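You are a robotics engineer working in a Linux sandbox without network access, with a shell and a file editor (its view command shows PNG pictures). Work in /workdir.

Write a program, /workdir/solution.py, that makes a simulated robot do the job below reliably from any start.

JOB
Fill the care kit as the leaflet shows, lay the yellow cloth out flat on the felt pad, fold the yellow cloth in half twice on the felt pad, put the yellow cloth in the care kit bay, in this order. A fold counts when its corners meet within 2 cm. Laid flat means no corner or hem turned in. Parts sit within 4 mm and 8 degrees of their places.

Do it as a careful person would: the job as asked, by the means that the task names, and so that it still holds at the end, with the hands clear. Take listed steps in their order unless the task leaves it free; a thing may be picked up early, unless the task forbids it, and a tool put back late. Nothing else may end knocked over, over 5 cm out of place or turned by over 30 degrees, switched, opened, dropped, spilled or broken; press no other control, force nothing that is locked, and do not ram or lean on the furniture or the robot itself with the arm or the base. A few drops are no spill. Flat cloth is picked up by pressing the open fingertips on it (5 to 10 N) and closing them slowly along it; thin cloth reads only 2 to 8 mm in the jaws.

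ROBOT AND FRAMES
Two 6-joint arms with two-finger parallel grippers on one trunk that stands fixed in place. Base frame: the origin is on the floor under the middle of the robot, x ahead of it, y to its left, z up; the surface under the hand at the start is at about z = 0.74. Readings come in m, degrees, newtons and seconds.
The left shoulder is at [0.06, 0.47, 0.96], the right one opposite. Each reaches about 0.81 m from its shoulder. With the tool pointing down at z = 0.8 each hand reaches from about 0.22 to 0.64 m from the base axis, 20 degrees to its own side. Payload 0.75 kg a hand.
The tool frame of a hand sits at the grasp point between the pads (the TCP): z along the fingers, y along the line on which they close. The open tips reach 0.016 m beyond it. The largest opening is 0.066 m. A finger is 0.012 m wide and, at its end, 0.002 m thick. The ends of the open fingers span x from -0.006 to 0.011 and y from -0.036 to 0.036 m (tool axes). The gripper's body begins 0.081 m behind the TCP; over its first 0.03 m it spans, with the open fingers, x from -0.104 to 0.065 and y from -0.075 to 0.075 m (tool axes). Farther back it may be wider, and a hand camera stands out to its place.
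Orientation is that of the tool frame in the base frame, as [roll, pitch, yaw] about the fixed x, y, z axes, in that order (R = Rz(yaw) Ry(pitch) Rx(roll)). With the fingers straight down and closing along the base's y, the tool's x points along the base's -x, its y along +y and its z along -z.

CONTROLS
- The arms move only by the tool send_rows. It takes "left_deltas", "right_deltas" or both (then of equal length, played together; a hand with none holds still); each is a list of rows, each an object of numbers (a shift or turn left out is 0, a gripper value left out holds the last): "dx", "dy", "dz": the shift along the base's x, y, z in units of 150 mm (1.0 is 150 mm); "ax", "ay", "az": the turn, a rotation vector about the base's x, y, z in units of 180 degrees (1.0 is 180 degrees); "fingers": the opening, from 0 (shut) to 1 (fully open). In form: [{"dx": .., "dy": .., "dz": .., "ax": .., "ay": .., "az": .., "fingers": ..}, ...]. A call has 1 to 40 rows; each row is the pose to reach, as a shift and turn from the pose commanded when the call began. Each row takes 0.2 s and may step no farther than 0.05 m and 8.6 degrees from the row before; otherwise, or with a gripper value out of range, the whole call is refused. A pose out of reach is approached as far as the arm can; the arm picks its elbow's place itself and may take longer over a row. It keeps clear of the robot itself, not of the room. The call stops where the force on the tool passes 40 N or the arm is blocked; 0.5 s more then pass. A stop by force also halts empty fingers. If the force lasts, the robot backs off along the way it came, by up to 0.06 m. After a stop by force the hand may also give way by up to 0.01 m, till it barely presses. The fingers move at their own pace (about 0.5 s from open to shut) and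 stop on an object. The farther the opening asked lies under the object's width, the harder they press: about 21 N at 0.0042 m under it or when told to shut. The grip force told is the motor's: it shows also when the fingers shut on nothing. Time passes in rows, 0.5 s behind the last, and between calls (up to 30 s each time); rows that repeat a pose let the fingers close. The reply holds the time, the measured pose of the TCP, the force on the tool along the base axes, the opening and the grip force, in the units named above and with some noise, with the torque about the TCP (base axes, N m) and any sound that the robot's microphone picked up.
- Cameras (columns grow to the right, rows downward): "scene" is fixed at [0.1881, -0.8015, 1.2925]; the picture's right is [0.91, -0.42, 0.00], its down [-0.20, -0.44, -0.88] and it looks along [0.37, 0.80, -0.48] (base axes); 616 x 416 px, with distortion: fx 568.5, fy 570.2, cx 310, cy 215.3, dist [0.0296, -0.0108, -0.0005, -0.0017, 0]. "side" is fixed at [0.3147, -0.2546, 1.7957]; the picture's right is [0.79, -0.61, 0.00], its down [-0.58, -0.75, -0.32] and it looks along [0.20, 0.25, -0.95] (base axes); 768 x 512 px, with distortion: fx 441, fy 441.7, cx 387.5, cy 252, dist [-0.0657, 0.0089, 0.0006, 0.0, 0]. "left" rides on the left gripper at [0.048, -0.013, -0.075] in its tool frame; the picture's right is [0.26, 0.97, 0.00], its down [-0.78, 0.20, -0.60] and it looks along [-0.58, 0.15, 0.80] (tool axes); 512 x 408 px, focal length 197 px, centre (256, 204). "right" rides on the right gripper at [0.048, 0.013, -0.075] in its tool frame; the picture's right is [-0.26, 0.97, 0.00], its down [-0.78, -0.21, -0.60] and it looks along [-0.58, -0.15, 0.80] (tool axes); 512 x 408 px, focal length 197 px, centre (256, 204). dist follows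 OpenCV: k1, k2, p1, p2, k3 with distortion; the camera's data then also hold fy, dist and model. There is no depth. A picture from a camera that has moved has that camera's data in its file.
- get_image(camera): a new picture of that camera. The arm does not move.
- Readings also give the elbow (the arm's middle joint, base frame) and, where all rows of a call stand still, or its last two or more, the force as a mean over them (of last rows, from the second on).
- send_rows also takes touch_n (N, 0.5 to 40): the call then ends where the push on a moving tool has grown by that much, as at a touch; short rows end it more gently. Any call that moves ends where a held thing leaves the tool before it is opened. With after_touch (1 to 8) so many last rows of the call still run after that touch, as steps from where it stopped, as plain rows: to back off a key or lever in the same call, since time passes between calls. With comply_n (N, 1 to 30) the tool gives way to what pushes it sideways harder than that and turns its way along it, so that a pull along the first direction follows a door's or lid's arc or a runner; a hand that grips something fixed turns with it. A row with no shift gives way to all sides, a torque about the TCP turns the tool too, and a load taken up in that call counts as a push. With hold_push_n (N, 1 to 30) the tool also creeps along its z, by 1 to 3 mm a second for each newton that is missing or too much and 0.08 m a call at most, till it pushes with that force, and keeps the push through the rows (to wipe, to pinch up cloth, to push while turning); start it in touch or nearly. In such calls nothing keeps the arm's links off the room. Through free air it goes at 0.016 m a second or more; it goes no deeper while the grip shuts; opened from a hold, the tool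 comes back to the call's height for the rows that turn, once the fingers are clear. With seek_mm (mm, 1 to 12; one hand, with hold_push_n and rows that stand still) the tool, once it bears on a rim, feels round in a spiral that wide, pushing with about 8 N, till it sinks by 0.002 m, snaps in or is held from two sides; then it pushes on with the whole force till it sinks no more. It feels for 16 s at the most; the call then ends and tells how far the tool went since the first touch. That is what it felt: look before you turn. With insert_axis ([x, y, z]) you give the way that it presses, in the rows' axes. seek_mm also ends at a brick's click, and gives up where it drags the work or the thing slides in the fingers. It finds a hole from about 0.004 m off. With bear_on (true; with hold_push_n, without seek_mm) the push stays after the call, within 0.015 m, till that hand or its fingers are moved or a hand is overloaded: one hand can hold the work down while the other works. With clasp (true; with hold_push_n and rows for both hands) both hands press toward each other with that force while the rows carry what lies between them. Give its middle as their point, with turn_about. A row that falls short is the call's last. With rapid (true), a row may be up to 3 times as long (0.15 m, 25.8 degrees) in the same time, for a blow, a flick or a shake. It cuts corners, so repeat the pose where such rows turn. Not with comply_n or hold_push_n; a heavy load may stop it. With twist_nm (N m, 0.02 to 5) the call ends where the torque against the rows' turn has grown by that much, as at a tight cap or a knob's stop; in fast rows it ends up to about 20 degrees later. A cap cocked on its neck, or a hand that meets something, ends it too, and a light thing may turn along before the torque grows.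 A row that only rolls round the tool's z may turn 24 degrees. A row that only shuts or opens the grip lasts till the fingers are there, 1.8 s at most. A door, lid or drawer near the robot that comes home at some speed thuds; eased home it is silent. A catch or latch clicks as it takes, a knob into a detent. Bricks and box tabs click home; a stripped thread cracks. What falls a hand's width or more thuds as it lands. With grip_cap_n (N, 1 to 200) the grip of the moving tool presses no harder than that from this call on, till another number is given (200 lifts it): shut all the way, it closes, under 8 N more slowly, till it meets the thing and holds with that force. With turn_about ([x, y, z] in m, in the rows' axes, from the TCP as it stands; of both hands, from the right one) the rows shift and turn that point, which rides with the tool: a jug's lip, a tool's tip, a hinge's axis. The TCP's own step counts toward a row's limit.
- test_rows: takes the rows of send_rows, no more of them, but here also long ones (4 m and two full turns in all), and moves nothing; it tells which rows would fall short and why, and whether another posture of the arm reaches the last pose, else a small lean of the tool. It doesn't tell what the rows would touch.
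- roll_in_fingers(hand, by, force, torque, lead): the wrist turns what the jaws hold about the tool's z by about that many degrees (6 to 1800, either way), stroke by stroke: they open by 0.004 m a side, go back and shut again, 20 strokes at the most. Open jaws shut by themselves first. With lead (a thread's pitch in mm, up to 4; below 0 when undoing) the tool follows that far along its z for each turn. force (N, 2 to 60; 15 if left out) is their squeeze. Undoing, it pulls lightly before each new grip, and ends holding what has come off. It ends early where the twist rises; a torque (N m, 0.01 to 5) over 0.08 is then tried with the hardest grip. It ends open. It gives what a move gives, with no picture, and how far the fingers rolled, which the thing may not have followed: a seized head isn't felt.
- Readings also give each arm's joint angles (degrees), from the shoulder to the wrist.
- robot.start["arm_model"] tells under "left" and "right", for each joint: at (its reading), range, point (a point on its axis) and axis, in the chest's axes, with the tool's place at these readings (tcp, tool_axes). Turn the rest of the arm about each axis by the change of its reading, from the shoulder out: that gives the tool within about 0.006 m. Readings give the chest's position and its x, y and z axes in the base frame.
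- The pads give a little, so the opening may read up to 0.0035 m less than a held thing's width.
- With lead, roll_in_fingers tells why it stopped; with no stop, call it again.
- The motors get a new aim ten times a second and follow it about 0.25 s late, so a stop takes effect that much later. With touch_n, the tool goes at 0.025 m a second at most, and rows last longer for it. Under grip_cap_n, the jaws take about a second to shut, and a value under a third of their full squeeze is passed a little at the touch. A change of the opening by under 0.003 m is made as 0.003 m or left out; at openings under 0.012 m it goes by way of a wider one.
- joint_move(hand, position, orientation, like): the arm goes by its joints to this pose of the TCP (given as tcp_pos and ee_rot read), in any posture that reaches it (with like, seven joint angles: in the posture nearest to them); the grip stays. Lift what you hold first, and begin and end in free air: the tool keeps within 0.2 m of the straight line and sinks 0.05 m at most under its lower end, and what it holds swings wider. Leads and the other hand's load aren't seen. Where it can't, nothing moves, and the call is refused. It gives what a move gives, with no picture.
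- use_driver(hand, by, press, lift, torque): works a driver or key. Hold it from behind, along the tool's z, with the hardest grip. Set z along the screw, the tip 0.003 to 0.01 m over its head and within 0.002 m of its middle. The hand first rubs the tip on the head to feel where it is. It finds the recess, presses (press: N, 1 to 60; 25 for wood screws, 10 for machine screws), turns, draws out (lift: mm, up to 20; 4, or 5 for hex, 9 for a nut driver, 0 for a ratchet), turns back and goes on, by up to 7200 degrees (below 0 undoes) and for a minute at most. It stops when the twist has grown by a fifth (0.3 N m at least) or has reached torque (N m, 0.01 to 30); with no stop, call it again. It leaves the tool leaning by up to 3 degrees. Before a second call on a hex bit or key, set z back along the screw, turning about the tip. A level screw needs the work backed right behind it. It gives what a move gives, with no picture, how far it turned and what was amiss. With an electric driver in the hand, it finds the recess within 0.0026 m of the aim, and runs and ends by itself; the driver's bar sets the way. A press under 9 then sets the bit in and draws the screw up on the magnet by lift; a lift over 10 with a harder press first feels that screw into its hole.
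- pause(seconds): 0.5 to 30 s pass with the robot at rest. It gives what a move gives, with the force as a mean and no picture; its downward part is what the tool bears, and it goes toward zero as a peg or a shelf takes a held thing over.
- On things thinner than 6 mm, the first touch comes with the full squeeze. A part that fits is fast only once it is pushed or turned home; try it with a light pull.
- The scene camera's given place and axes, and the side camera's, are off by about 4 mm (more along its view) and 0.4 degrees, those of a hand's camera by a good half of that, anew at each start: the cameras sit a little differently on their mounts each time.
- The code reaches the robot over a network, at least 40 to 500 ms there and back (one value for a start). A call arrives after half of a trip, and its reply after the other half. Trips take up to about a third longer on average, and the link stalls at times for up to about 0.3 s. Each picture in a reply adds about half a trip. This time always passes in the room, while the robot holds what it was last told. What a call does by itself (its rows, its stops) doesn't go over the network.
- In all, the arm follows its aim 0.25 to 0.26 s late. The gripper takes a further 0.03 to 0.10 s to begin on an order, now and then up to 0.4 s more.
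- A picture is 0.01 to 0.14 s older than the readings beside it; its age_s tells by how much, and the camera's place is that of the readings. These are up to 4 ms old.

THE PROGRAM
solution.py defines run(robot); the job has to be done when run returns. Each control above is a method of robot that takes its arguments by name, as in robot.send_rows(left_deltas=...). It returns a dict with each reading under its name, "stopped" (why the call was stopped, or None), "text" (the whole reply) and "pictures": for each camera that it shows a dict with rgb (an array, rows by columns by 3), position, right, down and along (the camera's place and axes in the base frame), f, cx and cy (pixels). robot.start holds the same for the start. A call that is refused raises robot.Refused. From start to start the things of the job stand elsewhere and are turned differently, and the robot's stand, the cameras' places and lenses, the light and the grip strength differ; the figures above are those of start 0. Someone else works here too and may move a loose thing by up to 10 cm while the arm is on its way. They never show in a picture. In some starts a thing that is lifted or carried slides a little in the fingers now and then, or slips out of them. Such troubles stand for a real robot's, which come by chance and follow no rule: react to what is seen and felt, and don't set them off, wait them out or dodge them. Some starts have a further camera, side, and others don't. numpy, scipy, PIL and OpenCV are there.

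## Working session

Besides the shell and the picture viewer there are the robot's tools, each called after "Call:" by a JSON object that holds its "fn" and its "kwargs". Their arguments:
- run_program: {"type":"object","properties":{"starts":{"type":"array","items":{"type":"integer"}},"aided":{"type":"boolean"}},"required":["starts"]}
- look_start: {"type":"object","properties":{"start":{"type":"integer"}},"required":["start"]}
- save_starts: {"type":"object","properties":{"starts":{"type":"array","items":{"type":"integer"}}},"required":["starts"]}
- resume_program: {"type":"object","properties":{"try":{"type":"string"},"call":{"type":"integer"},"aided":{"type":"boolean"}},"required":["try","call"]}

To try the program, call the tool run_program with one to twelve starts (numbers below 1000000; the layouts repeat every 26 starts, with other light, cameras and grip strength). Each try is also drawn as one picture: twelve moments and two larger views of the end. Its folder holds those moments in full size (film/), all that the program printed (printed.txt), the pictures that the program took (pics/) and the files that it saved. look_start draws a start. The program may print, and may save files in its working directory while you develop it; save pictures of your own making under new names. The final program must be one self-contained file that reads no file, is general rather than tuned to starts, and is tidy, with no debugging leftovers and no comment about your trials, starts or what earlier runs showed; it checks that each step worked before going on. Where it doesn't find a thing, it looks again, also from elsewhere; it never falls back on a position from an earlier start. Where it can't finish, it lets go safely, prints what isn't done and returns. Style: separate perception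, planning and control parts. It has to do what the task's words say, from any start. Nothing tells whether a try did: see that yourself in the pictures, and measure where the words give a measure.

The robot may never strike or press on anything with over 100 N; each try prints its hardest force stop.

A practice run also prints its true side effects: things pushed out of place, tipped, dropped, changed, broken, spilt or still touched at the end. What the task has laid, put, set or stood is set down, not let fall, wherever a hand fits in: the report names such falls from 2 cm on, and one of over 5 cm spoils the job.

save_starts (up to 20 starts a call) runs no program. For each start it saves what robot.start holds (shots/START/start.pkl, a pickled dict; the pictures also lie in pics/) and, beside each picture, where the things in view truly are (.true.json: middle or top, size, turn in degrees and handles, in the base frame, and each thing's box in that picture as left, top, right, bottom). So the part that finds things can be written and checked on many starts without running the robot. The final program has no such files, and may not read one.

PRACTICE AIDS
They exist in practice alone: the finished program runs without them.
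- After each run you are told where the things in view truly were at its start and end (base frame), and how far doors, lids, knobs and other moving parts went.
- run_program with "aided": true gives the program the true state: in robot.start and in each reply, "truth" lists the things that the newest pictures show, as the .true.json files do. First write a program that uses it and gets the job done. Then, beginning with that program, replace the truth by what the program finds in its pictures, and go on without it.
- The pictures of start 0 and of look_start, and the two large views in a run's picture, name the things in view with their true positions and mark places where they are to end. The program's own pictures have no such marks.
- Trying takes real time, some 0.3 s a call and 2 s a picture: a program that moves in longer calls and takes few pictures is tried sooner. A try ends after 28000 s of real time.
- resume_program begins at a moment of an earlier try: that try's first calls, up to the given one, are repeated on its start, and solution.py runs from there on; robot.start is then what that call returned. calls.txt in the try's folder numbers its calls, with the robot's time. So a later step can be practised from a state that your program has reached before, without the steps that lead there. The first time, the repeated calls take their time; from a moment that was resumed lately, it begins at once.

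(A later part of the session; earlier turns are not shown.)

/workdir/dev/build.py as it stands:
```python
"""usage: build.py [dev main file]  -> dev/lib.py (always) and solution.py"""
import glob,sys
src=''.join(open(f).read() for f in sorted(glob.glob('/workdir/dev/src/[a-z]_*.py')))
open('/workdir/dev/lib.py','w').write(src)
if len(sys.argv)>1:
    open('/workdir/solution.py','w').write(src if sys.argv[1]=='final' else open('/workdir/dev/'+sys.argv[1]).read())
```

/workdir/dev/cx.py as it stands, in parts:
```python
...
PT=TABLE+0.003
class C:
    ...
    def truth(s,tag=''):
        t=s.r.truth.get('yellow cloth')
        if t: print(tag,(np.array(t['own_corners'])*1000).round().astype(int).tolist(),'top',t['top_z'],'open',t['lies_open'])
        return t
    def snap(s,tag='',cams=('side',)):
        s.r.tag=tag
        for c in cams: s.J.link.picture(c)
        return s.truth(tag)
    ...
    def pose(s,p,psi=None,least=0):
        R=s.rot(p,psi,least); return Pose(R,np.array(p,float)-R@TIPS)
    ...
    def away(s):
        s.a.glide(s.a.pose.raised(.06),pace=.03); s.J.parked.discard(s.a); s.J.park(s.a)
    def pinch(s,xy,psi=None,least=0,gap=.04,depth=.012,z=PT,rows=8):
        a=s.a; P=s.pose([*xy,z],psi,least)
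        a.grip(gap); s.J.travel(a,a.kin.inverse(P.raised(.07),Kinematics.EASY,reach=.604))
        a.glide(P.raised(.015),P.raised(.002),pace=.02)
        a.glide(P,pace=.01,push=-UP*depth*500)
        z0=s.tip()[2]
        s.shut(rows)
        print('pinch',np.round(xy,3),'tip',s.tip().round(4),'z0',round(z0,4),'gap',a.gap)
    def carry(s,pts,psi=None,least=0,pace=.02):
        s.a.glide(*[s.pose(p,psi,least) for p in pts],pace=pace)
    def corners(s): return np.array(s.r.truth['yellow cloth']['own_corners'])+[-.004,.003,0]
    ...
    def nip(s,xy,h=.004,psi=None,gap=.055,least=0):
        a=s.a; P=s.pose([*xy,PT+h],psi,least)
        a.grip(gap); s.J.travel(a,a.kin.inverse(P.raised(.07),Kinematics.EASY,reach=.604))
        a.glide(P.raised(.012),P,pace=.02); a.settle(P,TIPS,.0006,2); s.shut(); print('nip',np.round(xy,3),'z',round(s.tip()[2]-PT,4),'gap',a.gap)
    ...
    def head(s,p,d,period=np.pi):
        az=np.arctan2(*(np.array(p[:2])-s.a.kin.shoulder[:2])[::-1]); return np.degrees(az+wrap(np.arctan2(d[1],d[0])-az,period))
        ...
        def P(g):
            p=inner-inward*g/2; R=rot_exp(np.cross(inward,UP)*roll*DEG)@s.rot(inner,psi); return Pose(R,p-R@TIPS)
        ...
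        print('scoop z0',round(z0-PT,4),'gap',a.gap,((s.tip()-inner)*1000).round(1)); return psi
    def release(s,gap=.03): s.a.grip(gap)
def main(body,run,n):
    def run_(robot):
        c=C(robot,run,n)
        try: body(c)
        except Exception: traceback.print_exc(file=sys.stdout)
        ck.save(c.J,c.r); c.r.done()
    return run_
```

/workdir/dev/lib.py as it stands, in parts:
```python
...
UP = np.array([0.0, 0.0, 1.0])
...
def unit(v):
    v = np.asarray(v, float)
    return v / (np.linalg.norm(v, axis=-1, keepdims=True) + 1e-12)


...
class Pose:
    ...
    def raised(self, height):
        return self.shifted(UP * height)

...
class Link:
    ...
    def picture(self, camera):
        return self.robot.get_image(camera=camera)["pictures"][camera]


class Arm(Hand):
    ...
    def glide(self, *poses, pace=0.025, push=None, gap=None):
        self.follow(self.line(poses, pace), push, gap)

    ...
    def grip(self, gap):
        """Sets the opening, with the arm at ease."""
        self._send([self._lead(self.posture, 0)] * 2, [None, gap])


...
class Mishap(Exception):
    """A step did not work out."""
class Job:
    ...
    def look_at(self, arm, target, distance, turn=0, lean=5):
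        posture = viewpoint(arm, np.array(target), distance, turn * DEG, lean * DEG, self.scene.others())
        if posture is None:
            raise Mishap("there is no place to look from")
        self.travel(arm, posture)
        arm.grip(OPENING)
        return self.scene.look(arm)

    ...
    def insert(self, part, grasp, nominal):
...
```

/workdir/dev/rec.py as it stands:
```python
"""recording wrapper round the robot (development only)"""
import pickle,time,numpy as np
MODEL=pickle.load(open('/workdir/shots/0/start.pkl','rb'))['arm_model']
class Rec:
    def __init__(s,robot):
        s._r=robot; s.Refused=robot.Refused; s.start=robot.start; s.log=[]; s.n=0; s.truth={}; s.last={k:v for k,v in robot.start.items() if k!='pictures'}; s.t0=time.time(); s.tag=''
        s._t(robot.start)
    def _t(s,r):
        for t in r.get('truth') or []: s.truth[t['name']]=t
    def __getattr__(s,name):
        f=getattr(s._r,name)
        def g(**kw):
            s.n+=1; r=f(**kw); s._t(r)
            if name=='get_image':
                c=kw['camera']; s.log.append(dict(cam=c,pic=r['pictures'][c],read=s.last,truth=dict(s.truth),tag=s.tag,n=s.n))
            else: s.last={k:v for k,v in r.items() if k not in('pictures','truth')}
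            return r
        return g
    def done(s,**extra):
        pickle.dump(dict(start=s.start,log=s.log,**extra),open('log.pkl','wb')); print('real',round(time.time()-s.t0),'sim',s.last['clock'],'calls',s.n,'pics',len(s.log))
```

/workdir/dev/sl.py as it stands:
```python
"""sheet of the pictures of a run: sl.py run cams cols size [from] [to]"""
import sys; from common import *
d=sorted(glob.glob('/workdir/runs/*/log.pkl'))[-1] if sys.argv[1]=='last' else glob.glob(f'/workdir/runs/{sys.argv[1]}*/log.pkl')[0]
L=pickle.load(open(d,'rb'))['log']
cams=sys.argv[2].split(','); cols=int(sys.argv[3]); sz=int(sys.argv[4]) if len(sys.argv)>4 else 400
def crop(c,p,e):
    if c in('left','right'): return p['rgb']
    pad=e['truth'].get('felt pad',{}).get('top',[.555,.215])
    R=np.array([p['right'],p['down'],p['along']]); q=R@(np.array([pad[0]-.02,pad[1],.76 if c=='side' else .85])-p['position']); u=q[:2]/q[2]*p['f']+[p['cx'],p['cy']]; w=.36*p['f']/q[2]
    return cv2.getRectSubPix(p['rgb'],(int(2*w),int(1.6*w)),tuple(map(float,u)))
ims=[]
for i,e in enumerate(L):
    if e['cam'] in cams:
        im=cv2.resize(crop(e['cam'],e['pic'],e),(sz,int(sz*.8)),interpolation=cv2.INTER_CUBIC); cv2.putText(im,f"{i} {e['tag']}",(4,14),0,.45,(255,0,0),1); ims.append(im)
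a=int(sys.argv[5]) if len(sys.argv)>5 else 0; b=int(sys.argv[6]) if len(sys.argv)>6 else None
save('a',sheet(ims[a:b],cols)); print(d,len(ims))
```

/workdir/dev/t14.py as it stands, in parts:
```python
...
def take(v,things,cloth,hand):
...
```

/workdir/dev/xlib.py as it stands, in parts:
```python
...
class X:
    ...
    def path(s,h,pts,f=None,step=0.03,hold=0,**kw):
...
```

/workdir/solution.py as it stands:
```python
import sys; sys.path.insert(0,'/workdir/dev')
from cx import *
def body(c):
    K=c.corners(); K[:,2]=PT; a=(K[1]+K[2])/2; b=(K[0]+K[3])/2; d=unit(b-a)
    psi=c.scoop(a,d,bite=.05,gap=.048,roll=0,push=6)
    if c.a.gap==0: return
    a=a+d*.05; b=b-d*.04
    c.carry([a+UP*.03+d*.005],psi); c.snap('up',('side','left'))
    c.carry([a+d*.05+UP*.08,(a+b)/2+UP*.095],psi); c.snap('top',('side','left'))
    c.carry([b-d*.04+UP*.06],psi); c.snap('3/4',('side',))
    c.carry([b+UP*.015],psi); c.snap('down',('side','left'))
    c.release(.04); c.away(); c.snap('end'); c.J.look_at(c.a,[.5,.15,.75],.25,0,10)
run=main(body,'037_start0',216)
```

Call:
{"fn": "resume_program", "kwargs": {"try": "037_start0", "call": 216, "aided": true}}

```text
start 0: the program ran to its end; ended at 354 s after 25 calls; force stops 0; side effects: none; picture: runs/039_start0/film.png
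truly, at the start (base frame, m): care kit tray middle [0.501, -0.112, 0.753], turned -95.0 degrees; small oil bottle middle [0.746, -0.207, 0.783], turned -114.0 degrees; beeswax tin middle [0.707, -0.355, 0.752], turned -89.0 degrees; round wax dauber middle [0.672, -0.287, 0.776], turned -94.0 degrees; cork rubbing block middle [0.628, -0.389, 0.756], turned -110.0 degrees; cream filler stick middle [0.456, -0.35, 0.774], turned -77.0 degrees; orange filler stick middle [0.485, -0.291, 0.774], turned -77.0 degrees; red filler stick middle [0.496, -0.34, 0.774], turned -77.0 degrees; black filler stick middle [0.444, -0.301, 0.774], turned -77.0 degrees; yellow cloth middle [0.54, 0.24, 0.763], its own corners [[0.505, 0.229, 0.744], [0.56, 0.159, 0.744], [0.48, 0.21, 0.769], [0.612, 0.332, 0.748]], 20% lying open; felt pad top [0.555, 0.215, 0.743], turned -90.0 degrees; care kit bay top [0.448, -0.107, 0.746], turned -95.0 degrees; wax stick block middle [0.47, -0.32, 0.749], turned -77.0 degrees
truly, at the end (base frame, m): care kit tray middle [0.501, -0.112, 0.753], turned -95.0 degrees; small oil bottle middle [0.746, -0.207, 0.783], turned -114.0 degrees; beeswax tin middle [0.707, -0.355, 0.752], turned -89.0 degrees; round wax dauber middle [0.672, -0.287, 0.776], turned -94.0 degrees; cork rubbing block middle [0.628, -0.389, 0.756], turned -110.0 degrees; cream filler stick middle [0.456, -0.35, 0.774], turned -77.0 degrees; orange filler stick middle [0.485, -0.291, 0.774], turned -77.0 degrees; red filler stick middle [0.496, -0.34, 0.774], turned -77.0 degrees; black filler stick middle [0.444, -0.301, 0.774], turned -77.0 degrees; yellow cloth middle [0.532, 0.177, 0.75], its own corners [[0.382, 0.115, 0.744], [0.53, 0.247, 0.753], [0.633, 0.2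, 0.754], [0.643, 0.083, 0.747]], 50% lying open; felt pad top [0.555, 0.215, 0.743], turned -90.0 degrees; care kit bay top [0.448, -0.107, 0.746], turned -95.0 degrees; wax stick block middle [0.47, -0.32, 0.749], turned -77.0 degrees; leaflet middle [0.859, 0.066, 0.873], turned -88.0 degrees
scoop z0 -0.0017 gap 0.0086 [ 1.3 10.4 -1.4]
up [[383, 115, 744], [443, 384, 744], [672, 355, 744], [643, 83, 747]] top 0.788 open 0.89
top [[383, 115, 744], [520, 268, 746], [568, 250, 744], [644, 83, 747]] top 0.854 open 0.59
3/4 [[383, 115, 744], [531, 258, 744], [590, 247, 744], [643, 83, 747]] top 0.82 open 0.54
down [[382, 115, 744], [529, 245, 759], [603, 227, 752], [643, 83, 747]] top 0.78 open 0.49
end [[382, 115, 744], [530, 247, 753], [633, 200, 754], [643, 83, 747]] top 0.778 open 0.5
checkpoint  call 241
real 46 sim 353.6 calls 241 pics 9
```

```bash
cd /workdir/dev; python sl.py last side,left 5 320
```

```text
/workdir/runs/039_start0/log.pkl 9
```

View /workdir/view/a.png

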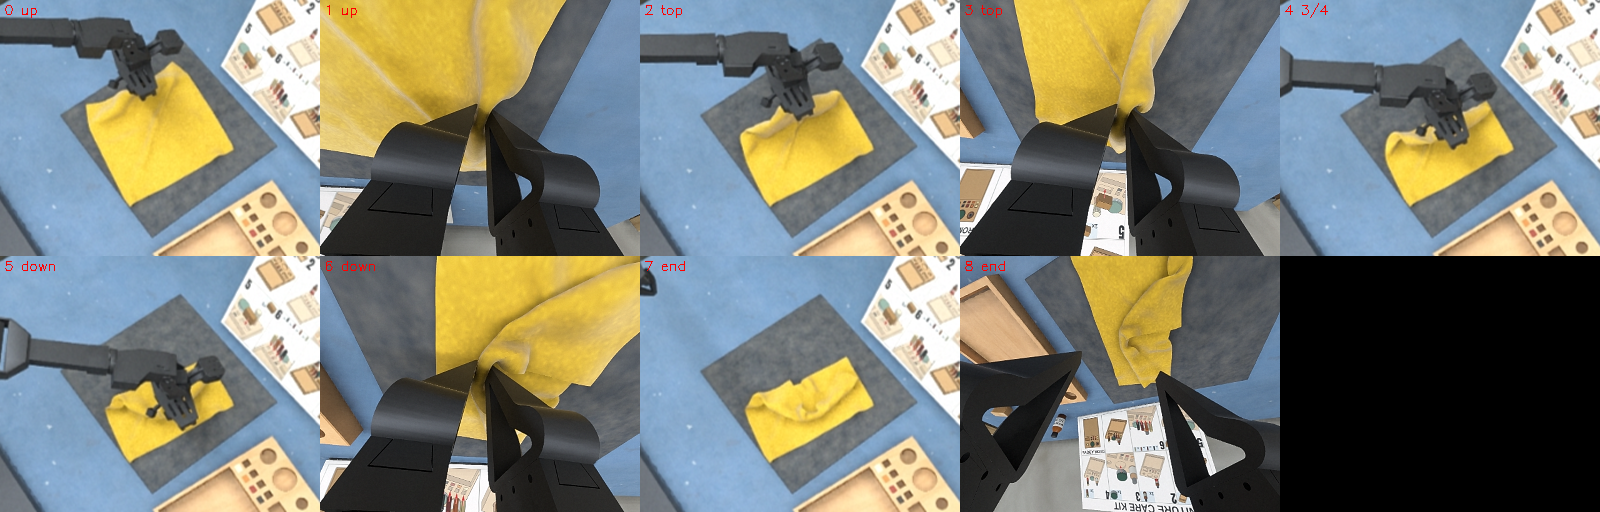

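```bash
cd /workdir; python - <<'E'
s=open('/workdir/dev/cx.py').read()
s=s.replace("    def release(s","""    def bis(s,i):
        K=s.corners(); return K[i]*[1,1,0]+UP*PT, unit((unit(K[i-1]-K[i])+unit(K[(i+1)%4]-K[i]))*[1,1,0])
    def release(s""")
open('/workdir/dev/cx.py','w').write(s)
E
cat > dev/m_c1.py <<'E'
import sys; sys.path.insert(0,'/workdir/dev')
from cx import *
def body(c):
    for i in (0,3,1):
        for inset in (.010,.015,.020,.025):
            c.J.link.picture('side'); k,n=c.bis(i); p=k+n*inset; psi=c.head(p,n)
            c.pinch(p[:2],psi,gap=2*inset+.012,depth=.008); g=c.a.gap
            c.carry([p+UP*.02],psi); c.r.tag=f'{i} {inset} {c.a.gap}'; c.J.link.picture('left'); g=c.a.gap
            c.carry([p+UP*.003],psi); c.release(.04); c.carry([p+UP*.04],psi)
            if g>0: c.J.link.picture('left'); c.truth(); break
run=main(body,'037_start0',216)
E
python dev/build.py m_c1.py
```

```text
(no output)
```

Call:
{"fn": "resume_program", "kwargs": {"try": "037_start0", "call": 216, "aided": true}}

```text
start 0: the program ran to its end; ended at 396 s after 48 calls; force stops 0; side effects: none; picture: runs/040_start0/film.png
truly, at the start (base frame, m): care kit tray middle [0.501, -0.112, 0.753], turned -95.0 degrees; small oil bottle middle [0.746, -0.207, 0.783], turned -114.0 degrees; beeswax tin middle [0.707, -0.355, 0.752], turned -89.0 degrees; round wax dauber middle [0.672, -0.287, 0.776], turned -94.0 degrees; cork rubbing block middle [0.628, -0.389, 0.756], turned -110.0 degrees; cream filler stick middle [0.456, -0.35, 0.774], turned -77.0 degrees; orange filler stick middle [0.485, -0.291, 0.774], turned -77.0 degrees; red filler stick middle [0.496, -0.34, 0.774], turned -77.0 degrees; black filler stick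 middle [0.444, -0.301, 0.774], turned -77.0 degrees; yellow cloth middle [0.54, 0.24, 0.763], its own corners [[0.505, 0.229, 0.744], [0.56, 0.159, 0.744], [0.48, 0.21, 0.769], [0.612, 0.332, 0.748]], 20% lying open; felt pad top [0.555, 0.215, 0.743], turned -90.0 degrees; care kit bay top [0.448, -0.107, 0.746], turned -95.0 degrees; wax stick block middle [0.47, -0.32, 0.749], turned -77.0 degrees
truly, at the end (base frame, m): care kit tray middle [0.501, -0.112, 0.753], turned -95.0 degrees; small oil bottle middle [0.746, -0.207, 0.783], turned -114.0 degrees; beeswax tin middle [0.707, -0.355, 0.752], turned -89.0 degrees; round wax dauber middle [0.672, -0.287, 0.776], turned -94.0 degrees; cork rubbing block middle [0.628, -0.389, 0.756], turned -110.0 degrees; cream filler stick middle [0.456, -0.35, 0.774], turned -77.0 degrees; orange filler stick middle [0.485, -0.291, 0.774], turned -77.0 degrees; red filler stick middle [0.496, -0.34, 0.774], turned -77.0 degrees; black filler stick middle [0.444, -0.301, 0.774], turned -77.0 degrees; yellow cloth middle [0.535, 0.224, 0.745], its own corners [[0.38, 0.108, 0.75], [0.419, 0.378, 0.744], [0.69, 0.337, 0.748], [0.645, 0.074, 0.746]], 96% lying open; felt pad top [0.555, 0.215, 0.743], turned -90.0 degrees; care kit bay top [0.448, -0.107, 0.746], turned -95.0 degrees; wax stick block middle [0.47, -0.32, 0.749], turned -77.0 degrees
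pinch [0.385 0.122] tip [0.3846 0.1227 0.7435] z0 0.7437 gap 0.0024
 [[378, 113, 756], [414, 378, 744], [690, 351, 748], [642, 81, 747]] top 0.76 open 0.94
pinch [0.632 0.092] tip [0.6331 0.0912 0.7454] z0 0.7456 gap 0.0
pinch [0.632 0.089] tip [0.6336 0.0897 0.7466] z0 0.7454 gap 0.0022
 [[382, 106, 751], [419, 379, 744], [693, 332, 748], [642, 76, 744]] top 0.759 open 0.95
pinch [0.421 0.374] tip [0.4197 0.3748 0.7412] z0 0.7412 gap 0.0016
 [[380, 108, 750], [419, 378, 744], [690, 337, 748], [645, 74, 746]] top 0.755 open 0.96
checkpoint  call 264
real 107 sim 395.5 calls 264 pics 11
```

```bash
cd /workdir/dev; python sl.py last left 5 320
```

```text
/workdir/runs/040_start0/log.pkl 7
```

View /workdir/view/a.png

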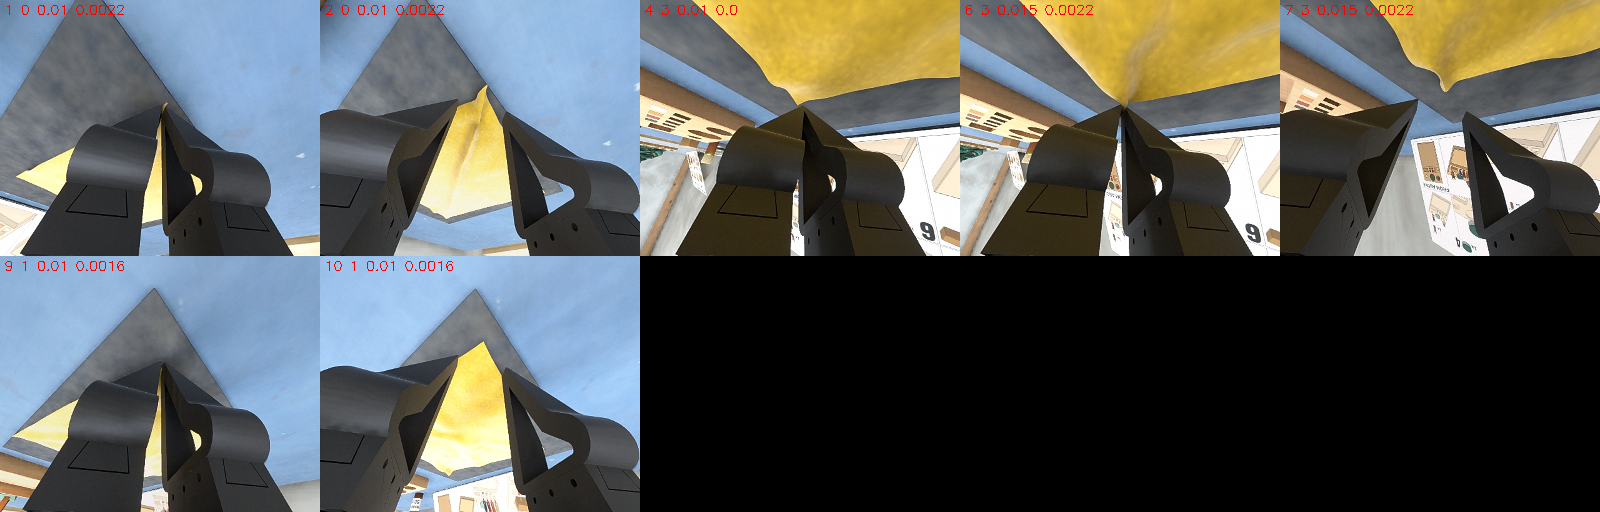

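```bash
cd /workdir; python - <<'E'
s=open('/workdir/dev/cx.py').read()
s=s.replace("    def release(s","""    def take(s,i,n=None,h=None,inset=.014):
        for k in range(3):
            s.J.link.picture('side'); k0,n0=s.bis(i); m=n0 if n is None else unit(n); p=k0+m*(inset+.004*k); psi=s.head(p,m)
            if h is None: s.pinch(p[:2],psi,gap=.044,depth=.008)
            else: s.nip(p[:2],h,psi,gap=.044)
            if s.a.gap>0.0008: return p,psi
            s.a.glide(s.a.pose.raised(.03))
        raise Mishap('no hold')
    def arc(s,p,q,height,psi,psi2=None,end=.012):
        psi2=psi if psi2 is None else psi2; q=np.r_[q[:2],PT+end]; P=[]
        for t in np.linspace(0,1,9)[1:]:
            u=(1-np.cos(np.pi*t))/2*.5+t*.5
            P.append(s.pose(p+(q-p)*u+UP*height*np.sin(np.pi*t),psi+(psi2-psi)*u))
        s.a.glide(*P,pace=.02)
    def release(s""")
open('/workdir/dev/cx.py','w').write(s)
E
cat > dev/m_c1.py <<'E'
import sys; sys.path.insert(0,'/workdir/dev')
from cx import *
def body(c):
    K=c.corners(); K[:,2]=PT
    p,psi=c.take(1); c.arc(p,K[0]+c.bis(0)[1]*.01,.11,psi,psi+45); c.snap('held',('side','left')); c.release(.04); c.away(); c.snap('first'); c.J.look_at(c.a,[.5,.18,.75],.27,0,10)
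    p,psi=c.take(2,n=[-1,-1,0]); c.arc(p,K[3]+c.bis(3)[1]*.01,.08,psi,psi-45); c.snap('held',('side','left')); c.release(.04); c.away(); c.snap('second'); c.J.look_at(c.a,[.5,.18,.75],.27,0,10)
run=main(body,'037_start0',216)
E
python dev/build.py m_c1.py
```

```text
(no output)
```

Call:
{"fn": "resume_program", "kwargs": {"try": "037_start0", "call": 216, "aided": true}}

```text
start 0: the program ran to its end; ended at 367 s after 24 calls; force stops 0; side effects: none; picture: runs/041_start0/film.png
truly, at the start (base frame, m): care kit tray middle [0.501, -0.112, 0.753], turned -95.0 degrees; small oil bottle middle [0.746, -0.207, 0.783], turned -114.0 degrees; beeswax tin middle [0.707, -0.355, 0.752], turned -89.0 degrees; round wax dauber middle [0.672, -0.287, 0.776], turned -94.0 degrees; cork rubbing block middle [0.628, -0.389, 0.756], turned -110.0 degrees; cream filler stick middle [0.456, -0.35, 0.774], turned -77.0 degrees; orange filler stick middle [0.485, -0.291, 0.774], turned -77.0 degrees; red filler stick middle [0.496, -0.34, 0.774], turned -77.0 degrees; black filler stick middle [0.444, -0.301, 0.774], turned -77.0 degrees; yellow cloth middle [0.54, 0.24, 0.763], its own corners [[0.505, 0.229, 0.744], [0.56, 0.159, 0.744], [0.48, 0.21, 0.769], [0.612, 0.332, 0.748]], 20% lying open; felt pad top [0.555, 0.215, 0.743], turned -90.0 degrees; care kit bay top [0.448, -0.107, 0.746], turned -95.0 degrees; wax stick block middle [0.47, -0.32, 0.749], turned -77.0 degrees
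truly, at the end (base frame, m): care kit tray middle [0.501, -0.112, 0.753], turned -95.0 degrees; small oil bottle middle [0.746, -0.207, 0.783], turned -114.0 degrees; beeswax tin middle [0.707, -0.355, 0.752], turned -89.0 degrees; round wax dauber middle [0.672, -0.287, 0.776], turned -94.0 degrees; cork rubbing block middle [0.628, -0.389, 0.756], turned -110.0 degrees; cream filler stick middle [0.456, -0.35, 0.774], turned -77.0 degrees; orange filler stick middle [0.485, -0.291, 0.774], turned -77.0 degrees; red filler stick middle [0.496, -0.34, 0.774], turned -77.0 degrees; black filler stick middle [0.444, -0.301, 0.774], turned -77.0 degrees; yellow cloth middle [0.504, 0.182, 0.75], its own corners [[0.381, 0.113, 0.744], [0.387, 0.115, 0.75], [0.522, 0.332, 0.745], [0.653, 0.104, 0.747]], 57% lying open; felt pad top [0.555, 0.215, 0.743], turned -90.0 degrees; care kit bay top [0.448, -0.107, 0.746], turned -95.0 degrees; wax stick block middle [0.47, -0.32, 0.749], turned -77.0 degrees; leaflet middle [0.859, 0.066, 0.873], turned -88.0 degrees
pinch [0.426 0.38 ] tip [0.427  0.3783 0.741 ] z0 0.7411 gap 0.0016
held [[381, 112, 744], [387, 120, 756], [528, 329, 747], [653, 98, 747]] top 0.778 open 0.57
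first [[381, 113, 744], [387, 115, 750], [529, 329, 747], [653, 98, 747]] top 0.778 open 0.57
pinch [0.515 0.322] tip [0.5158 0.3193 0.7433] z0 0.7433 gap 0.0004
Traceback (most recent call last):
  File "/workdir/dev/cx.py", line 97, in run_
    try: body(c)
         ~~~~^^^
  File "solution.py", line 6, in body
    p,psi=c.take(2,n=[-1,-1,0]); c.arc(p,K[3]+c.bis(3)[1]*.01,.08,psi,psi-45); c.snap('held',('side','left')); c.release(.04); c.away(); c.snap('second'); c.J.look_at(c.a,[.5,.18,.75],.27,0,10)
          ~~~~~~^^^^^^^^^^^^^^^
  File "/workdir/dev/cx.py", line 85, in take
    s.a.glide(s.a.pose.raised(.03))
    ~~~~~~~~~^^^^^^^^^^^^^^^^^^^^^^
  File "/workdir/dev/lib.py", line 1349, in glide
    self.follow(self.line(poses, pace), push, gap)
    ~~~~~~~~~~~^^^^^^^^^^^^^^^^^^^^^^^^^^^^^^^^^^^
  File "/workdir/dev/lib.py", line 1332, in follow
    self._send(aims, [gap] * len(aims))
    ~~~~~~~~~~^^^^^^^^^^^^^^^^^^^^^^^^^
  File "/workdir/dev/lib.py", line 1321, in _send
    raise Interrupted(stopped)
lib.Interrupted: stopped in row 4 (left hand): the held thing left the tool; the commanded pose is now the measured one
checkpoint  call 240
real 65 sim 367.2 calls 240 pics 6
```

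```bash
cd /workdir/dev; python sl.py last side,left 5 320
```

```text
/workdir/runs/041_start0/log.pkl 6
```

View /workdir/view/a.png

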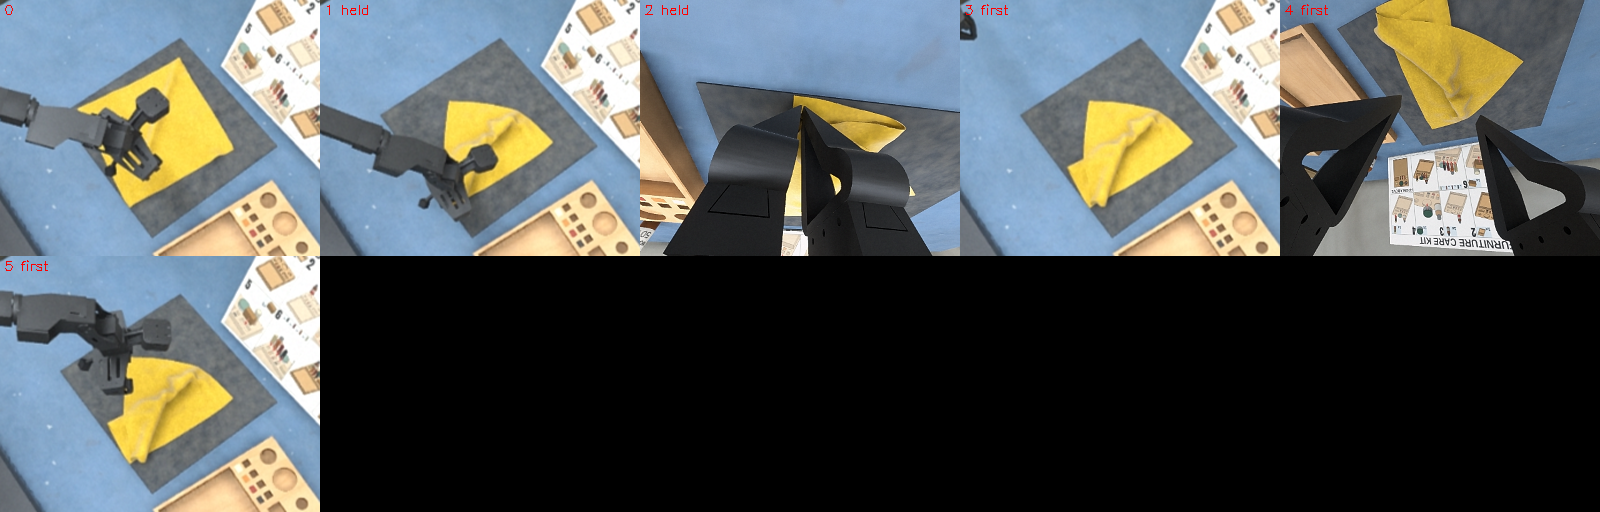

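```bash
cd /workdir; python - <<'E'
s=open('/workdir/dev/cx.py').read()
s=s.replace("            s.a.glide(s.a.pose.raised(.03))\n        raise","            s.a.grip(.044); s.a.glide(s.a.pose.raised(.03))\n        raise")
open('/workdir/dev/cx.py','w').write(s)
E
cat > dev/m_c1.py <<'E'
import sys; sys.path.insert(0,'/workdir/dev')
from cx import *
def body(c):
    c.a.grip(.044); c.a.glide(c.a.pose.raised(.04)); c.snap()
    K=c.corners(); K[:,2]=PT
    p,psi=c.take(2,n=[.25,-1,0]); c.arc(p,K[3]+[-.008,.008,0],.08,psi,-45 if psi<0 else 90); c.snap('held',('side','left')); c.release(.04); c.away(); c.snap('second'); c.J.look_at(c.a,[.5,.18,.75],.27,0,10); c.J.look_at(c.a,[.52,.13,.75],.27,70,10)
run=main(body,'041_start0',240)
E
python dev/build.py m_c1.py
```

```text
(no output)
```

Call:
{"fn": "resume_program", "kwargs": {"try": "041_start0", "call": 240, "aided": true}}

```text
start 0: the program ran to its end; ended at 402 s after 23 calls; force stops 0; side effects: none; picture: runs/042_start0/film.png
truly, at the start (base frame, m): care kit tray middle [0.501, -0.112, 0.753], turned -95.0 degrees; small oil bottle middle [0.746, -0.207, 0.783], turned -114.0 degrees; beeswax tin middle [0.707, -0.355, 0.752], turned -89.0 degrees; round wax dauber middle [0.672, -0.287, 0.776], turned -94.0 degrees; cork rubbing block middle [0.628, -0.389, 0.756], turned -110.0 degrees; cream filler stick middle [0.456, -0.35, 0.774], turned -77.0 degrees; orange filler stick middle [0.485, -0.291, 0.774], turned -77.0 degrees; red filler stick middle [0.496, -0.34, 0.774], turned -77.0 degrees; black filler stick middle [0.444, -0.301, 0.774], turned -77.0 degrees; yellow cloth middle [0.54, 0.24, 0.763], its own corners [[0.505, 0.229, 0.744], [0.56, 0.159, 0.744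], [0.48, 0.21, 0.769], [0.612, 0.332, 0.748]], 20% lying open; felt pad top [0.555, 0.215, 0.743], turned -90.0 degrees; care kit bay top [0.448, -0.107, 0.746], turned -95.0 degrees; wax stick block middle [0.47, -0.32, 0.749], turned -77.0 degrees
truly, at the end (base frame, m): care kit tray middle [0.501, -0.112, 0.753], turned -95.0 degrees; small oil bottle middle [0.746, -0.207, 0.783], turned -114.0 degrees; beeswax tin middle [0.707, -0.355, 0.752], turned -89.0 degrees; round wax dauber middle [0.672, -0.287, 0.776], turned -94.0 degrees; cork rubbing block middle [0.628, -0.389, 0.756], turned -110.0 degrees; cream filler stick middle [0.456, -0.35, 0.774], turned -77.0 degrees; orange filler stick middle [0.485, -0.291, 0.774], turned -77.0 degrees; red filler stick middle [0.496, -0.34, 0.774], turned -77.0 degrees; black filler stick middle [0.444, -0.301, 0.774], turned -77.0 degrees; yellow cloth middle [0.538, 0.144, 0.75], its own corners [[0.385, 0.112, 0.744], [0.444, 0.188, 0.754], [0.676, 0.105, 0.784], [0.653, 0.106, 0.745]], 37% lying open; felt pad top [0.555, 0.215, 0.743], turned -90.0 degrees; care kit bay top [0.448, -0.107, 0.746], turned -95.0 degrees; wax stick block middle [0.47, -0.32, 0.749], turned -77.0 degrees; leaflet middle [0.859, 0.066, 0.873], turned -88.0 degrees
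 [[381, 113, 744], [387, 115, 750], [522, 332, 745], [653, 104, 747]] top 0.774 open 0.57
pinch [0.521 0.321] tip [0.5215 0.321  0.7432] z0 0.7435 gap 0.0022
held [[385, 112, 744], [444, 187, 754], [637, 127, 750], [653, 106, 747]] top 0.777 open 0.35
second [[385, 112, 744], [444, 188, 754], [676, 105, 784], [653, 106, 745]] top 0.784 open 0.37
checkpoint  call 263
real 57 sim 401.5 calls 263 pics 7
```

```bash
cd /workdir/dev; python sl.py last side,left 3 440 1
```

```text
/workdir/runs/042_start0/log.pkl 7
```

View /workdir/view/a.png

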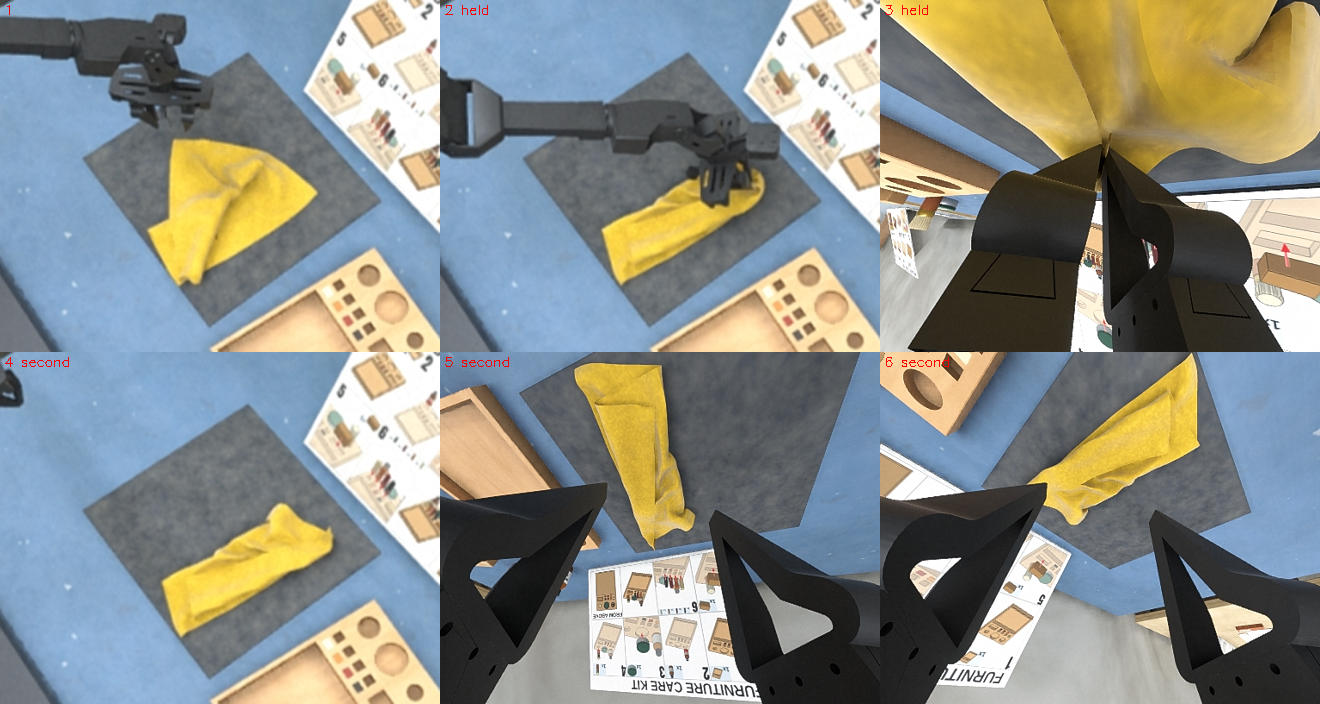

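```bash
cd /workdir; ls; ls dev dev/src; wc -l dev/src/*.py dev/*.py; ls runs | tail -20
```

```text
dev
pics
runs
shots
solution.py
start0
view
dev:
__pycache__
build.py
ck.py
common.py
cx.py
dbg.py
lib.py
m_c0.py
m_c1.py
m_fill.py
m_settle.py
m_survey.py
off.py
rec.py
sh.py
sl.py
src
surv.pkl
t1.py
t10.py
t10b.py
t11.py
t12.py
t13.py
t14.py
t15.py
t16.py
t17.py
t18.py
t19.py
t2.py
t20.py
t21.py
t22.py
t3.py
t4.py
t5.py
t6.py
t7.py
t8.py
t9.py
v5.pkl
vc.py
vf.py
xlib.py
y.py

dev/src:
__pycache__
a_geometry.py
b_models.py
c_perception.py
d_planning.py
e_control.py
f_job.py
   191 dev/src/a_geometry.py
   286 dev/src/b_models.py
   574 dev/src/c_perception.py
   190 dev/src/d_planning.py
   124 dev/src/e_control.py
   148 dev/src/f_job.py
     6 dev/build.py
    18 dev/ck.py
    18 dev/common.py
   100 dev/cx.py
    20 dev/dbg.py
  1513 dev/lib.py
    11 dev/m_c0.py
     7 dev/m_c1.py
    13 dev/m_fill.py
    18 dev/m_settle.py
    24 dev/m_survey.py
    12 dev/off.py
    20 dev/rec.py
    13 dev/sh.py
    16 dev/sl.py
    23 dev/t1.py
    26 dev/t10.py
    26 dev/t10b.py
    44 dev/t11.py
    18 dev/t12.py
    31 dev/t13.py
    33 dev/t14.py
    22 dev/t15.py
    25 dev/t16.py
    16 dev/t17.py
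    12 dev/t18.py
    51 dev/t19.py
   105 dev/t2.py
     8 dev/t20.py
    10 dev/t21.py
    13 dev/t22.py
    34 dev/t3.py
    38 dev/t4.py
    18 dev/t5.py
    19 dev/t6.py
    12 dev/t7.py
    22 dev/t8.py
    22 dev/t9.py
    19 dev/vc.py
     9 dev/vf.py
    50 dev/xlib.py
    44 dev/y.py
  4072 total
023_start6
024_start0
025_start0
026_start0
027_start0
028_start0
029_start0
030_start0
031_start0
032_start0
033_start0
034_start0
035_start0
036_start0
037_start0
038_start0
039_start0
040_start0
041_start0
042_start0
```

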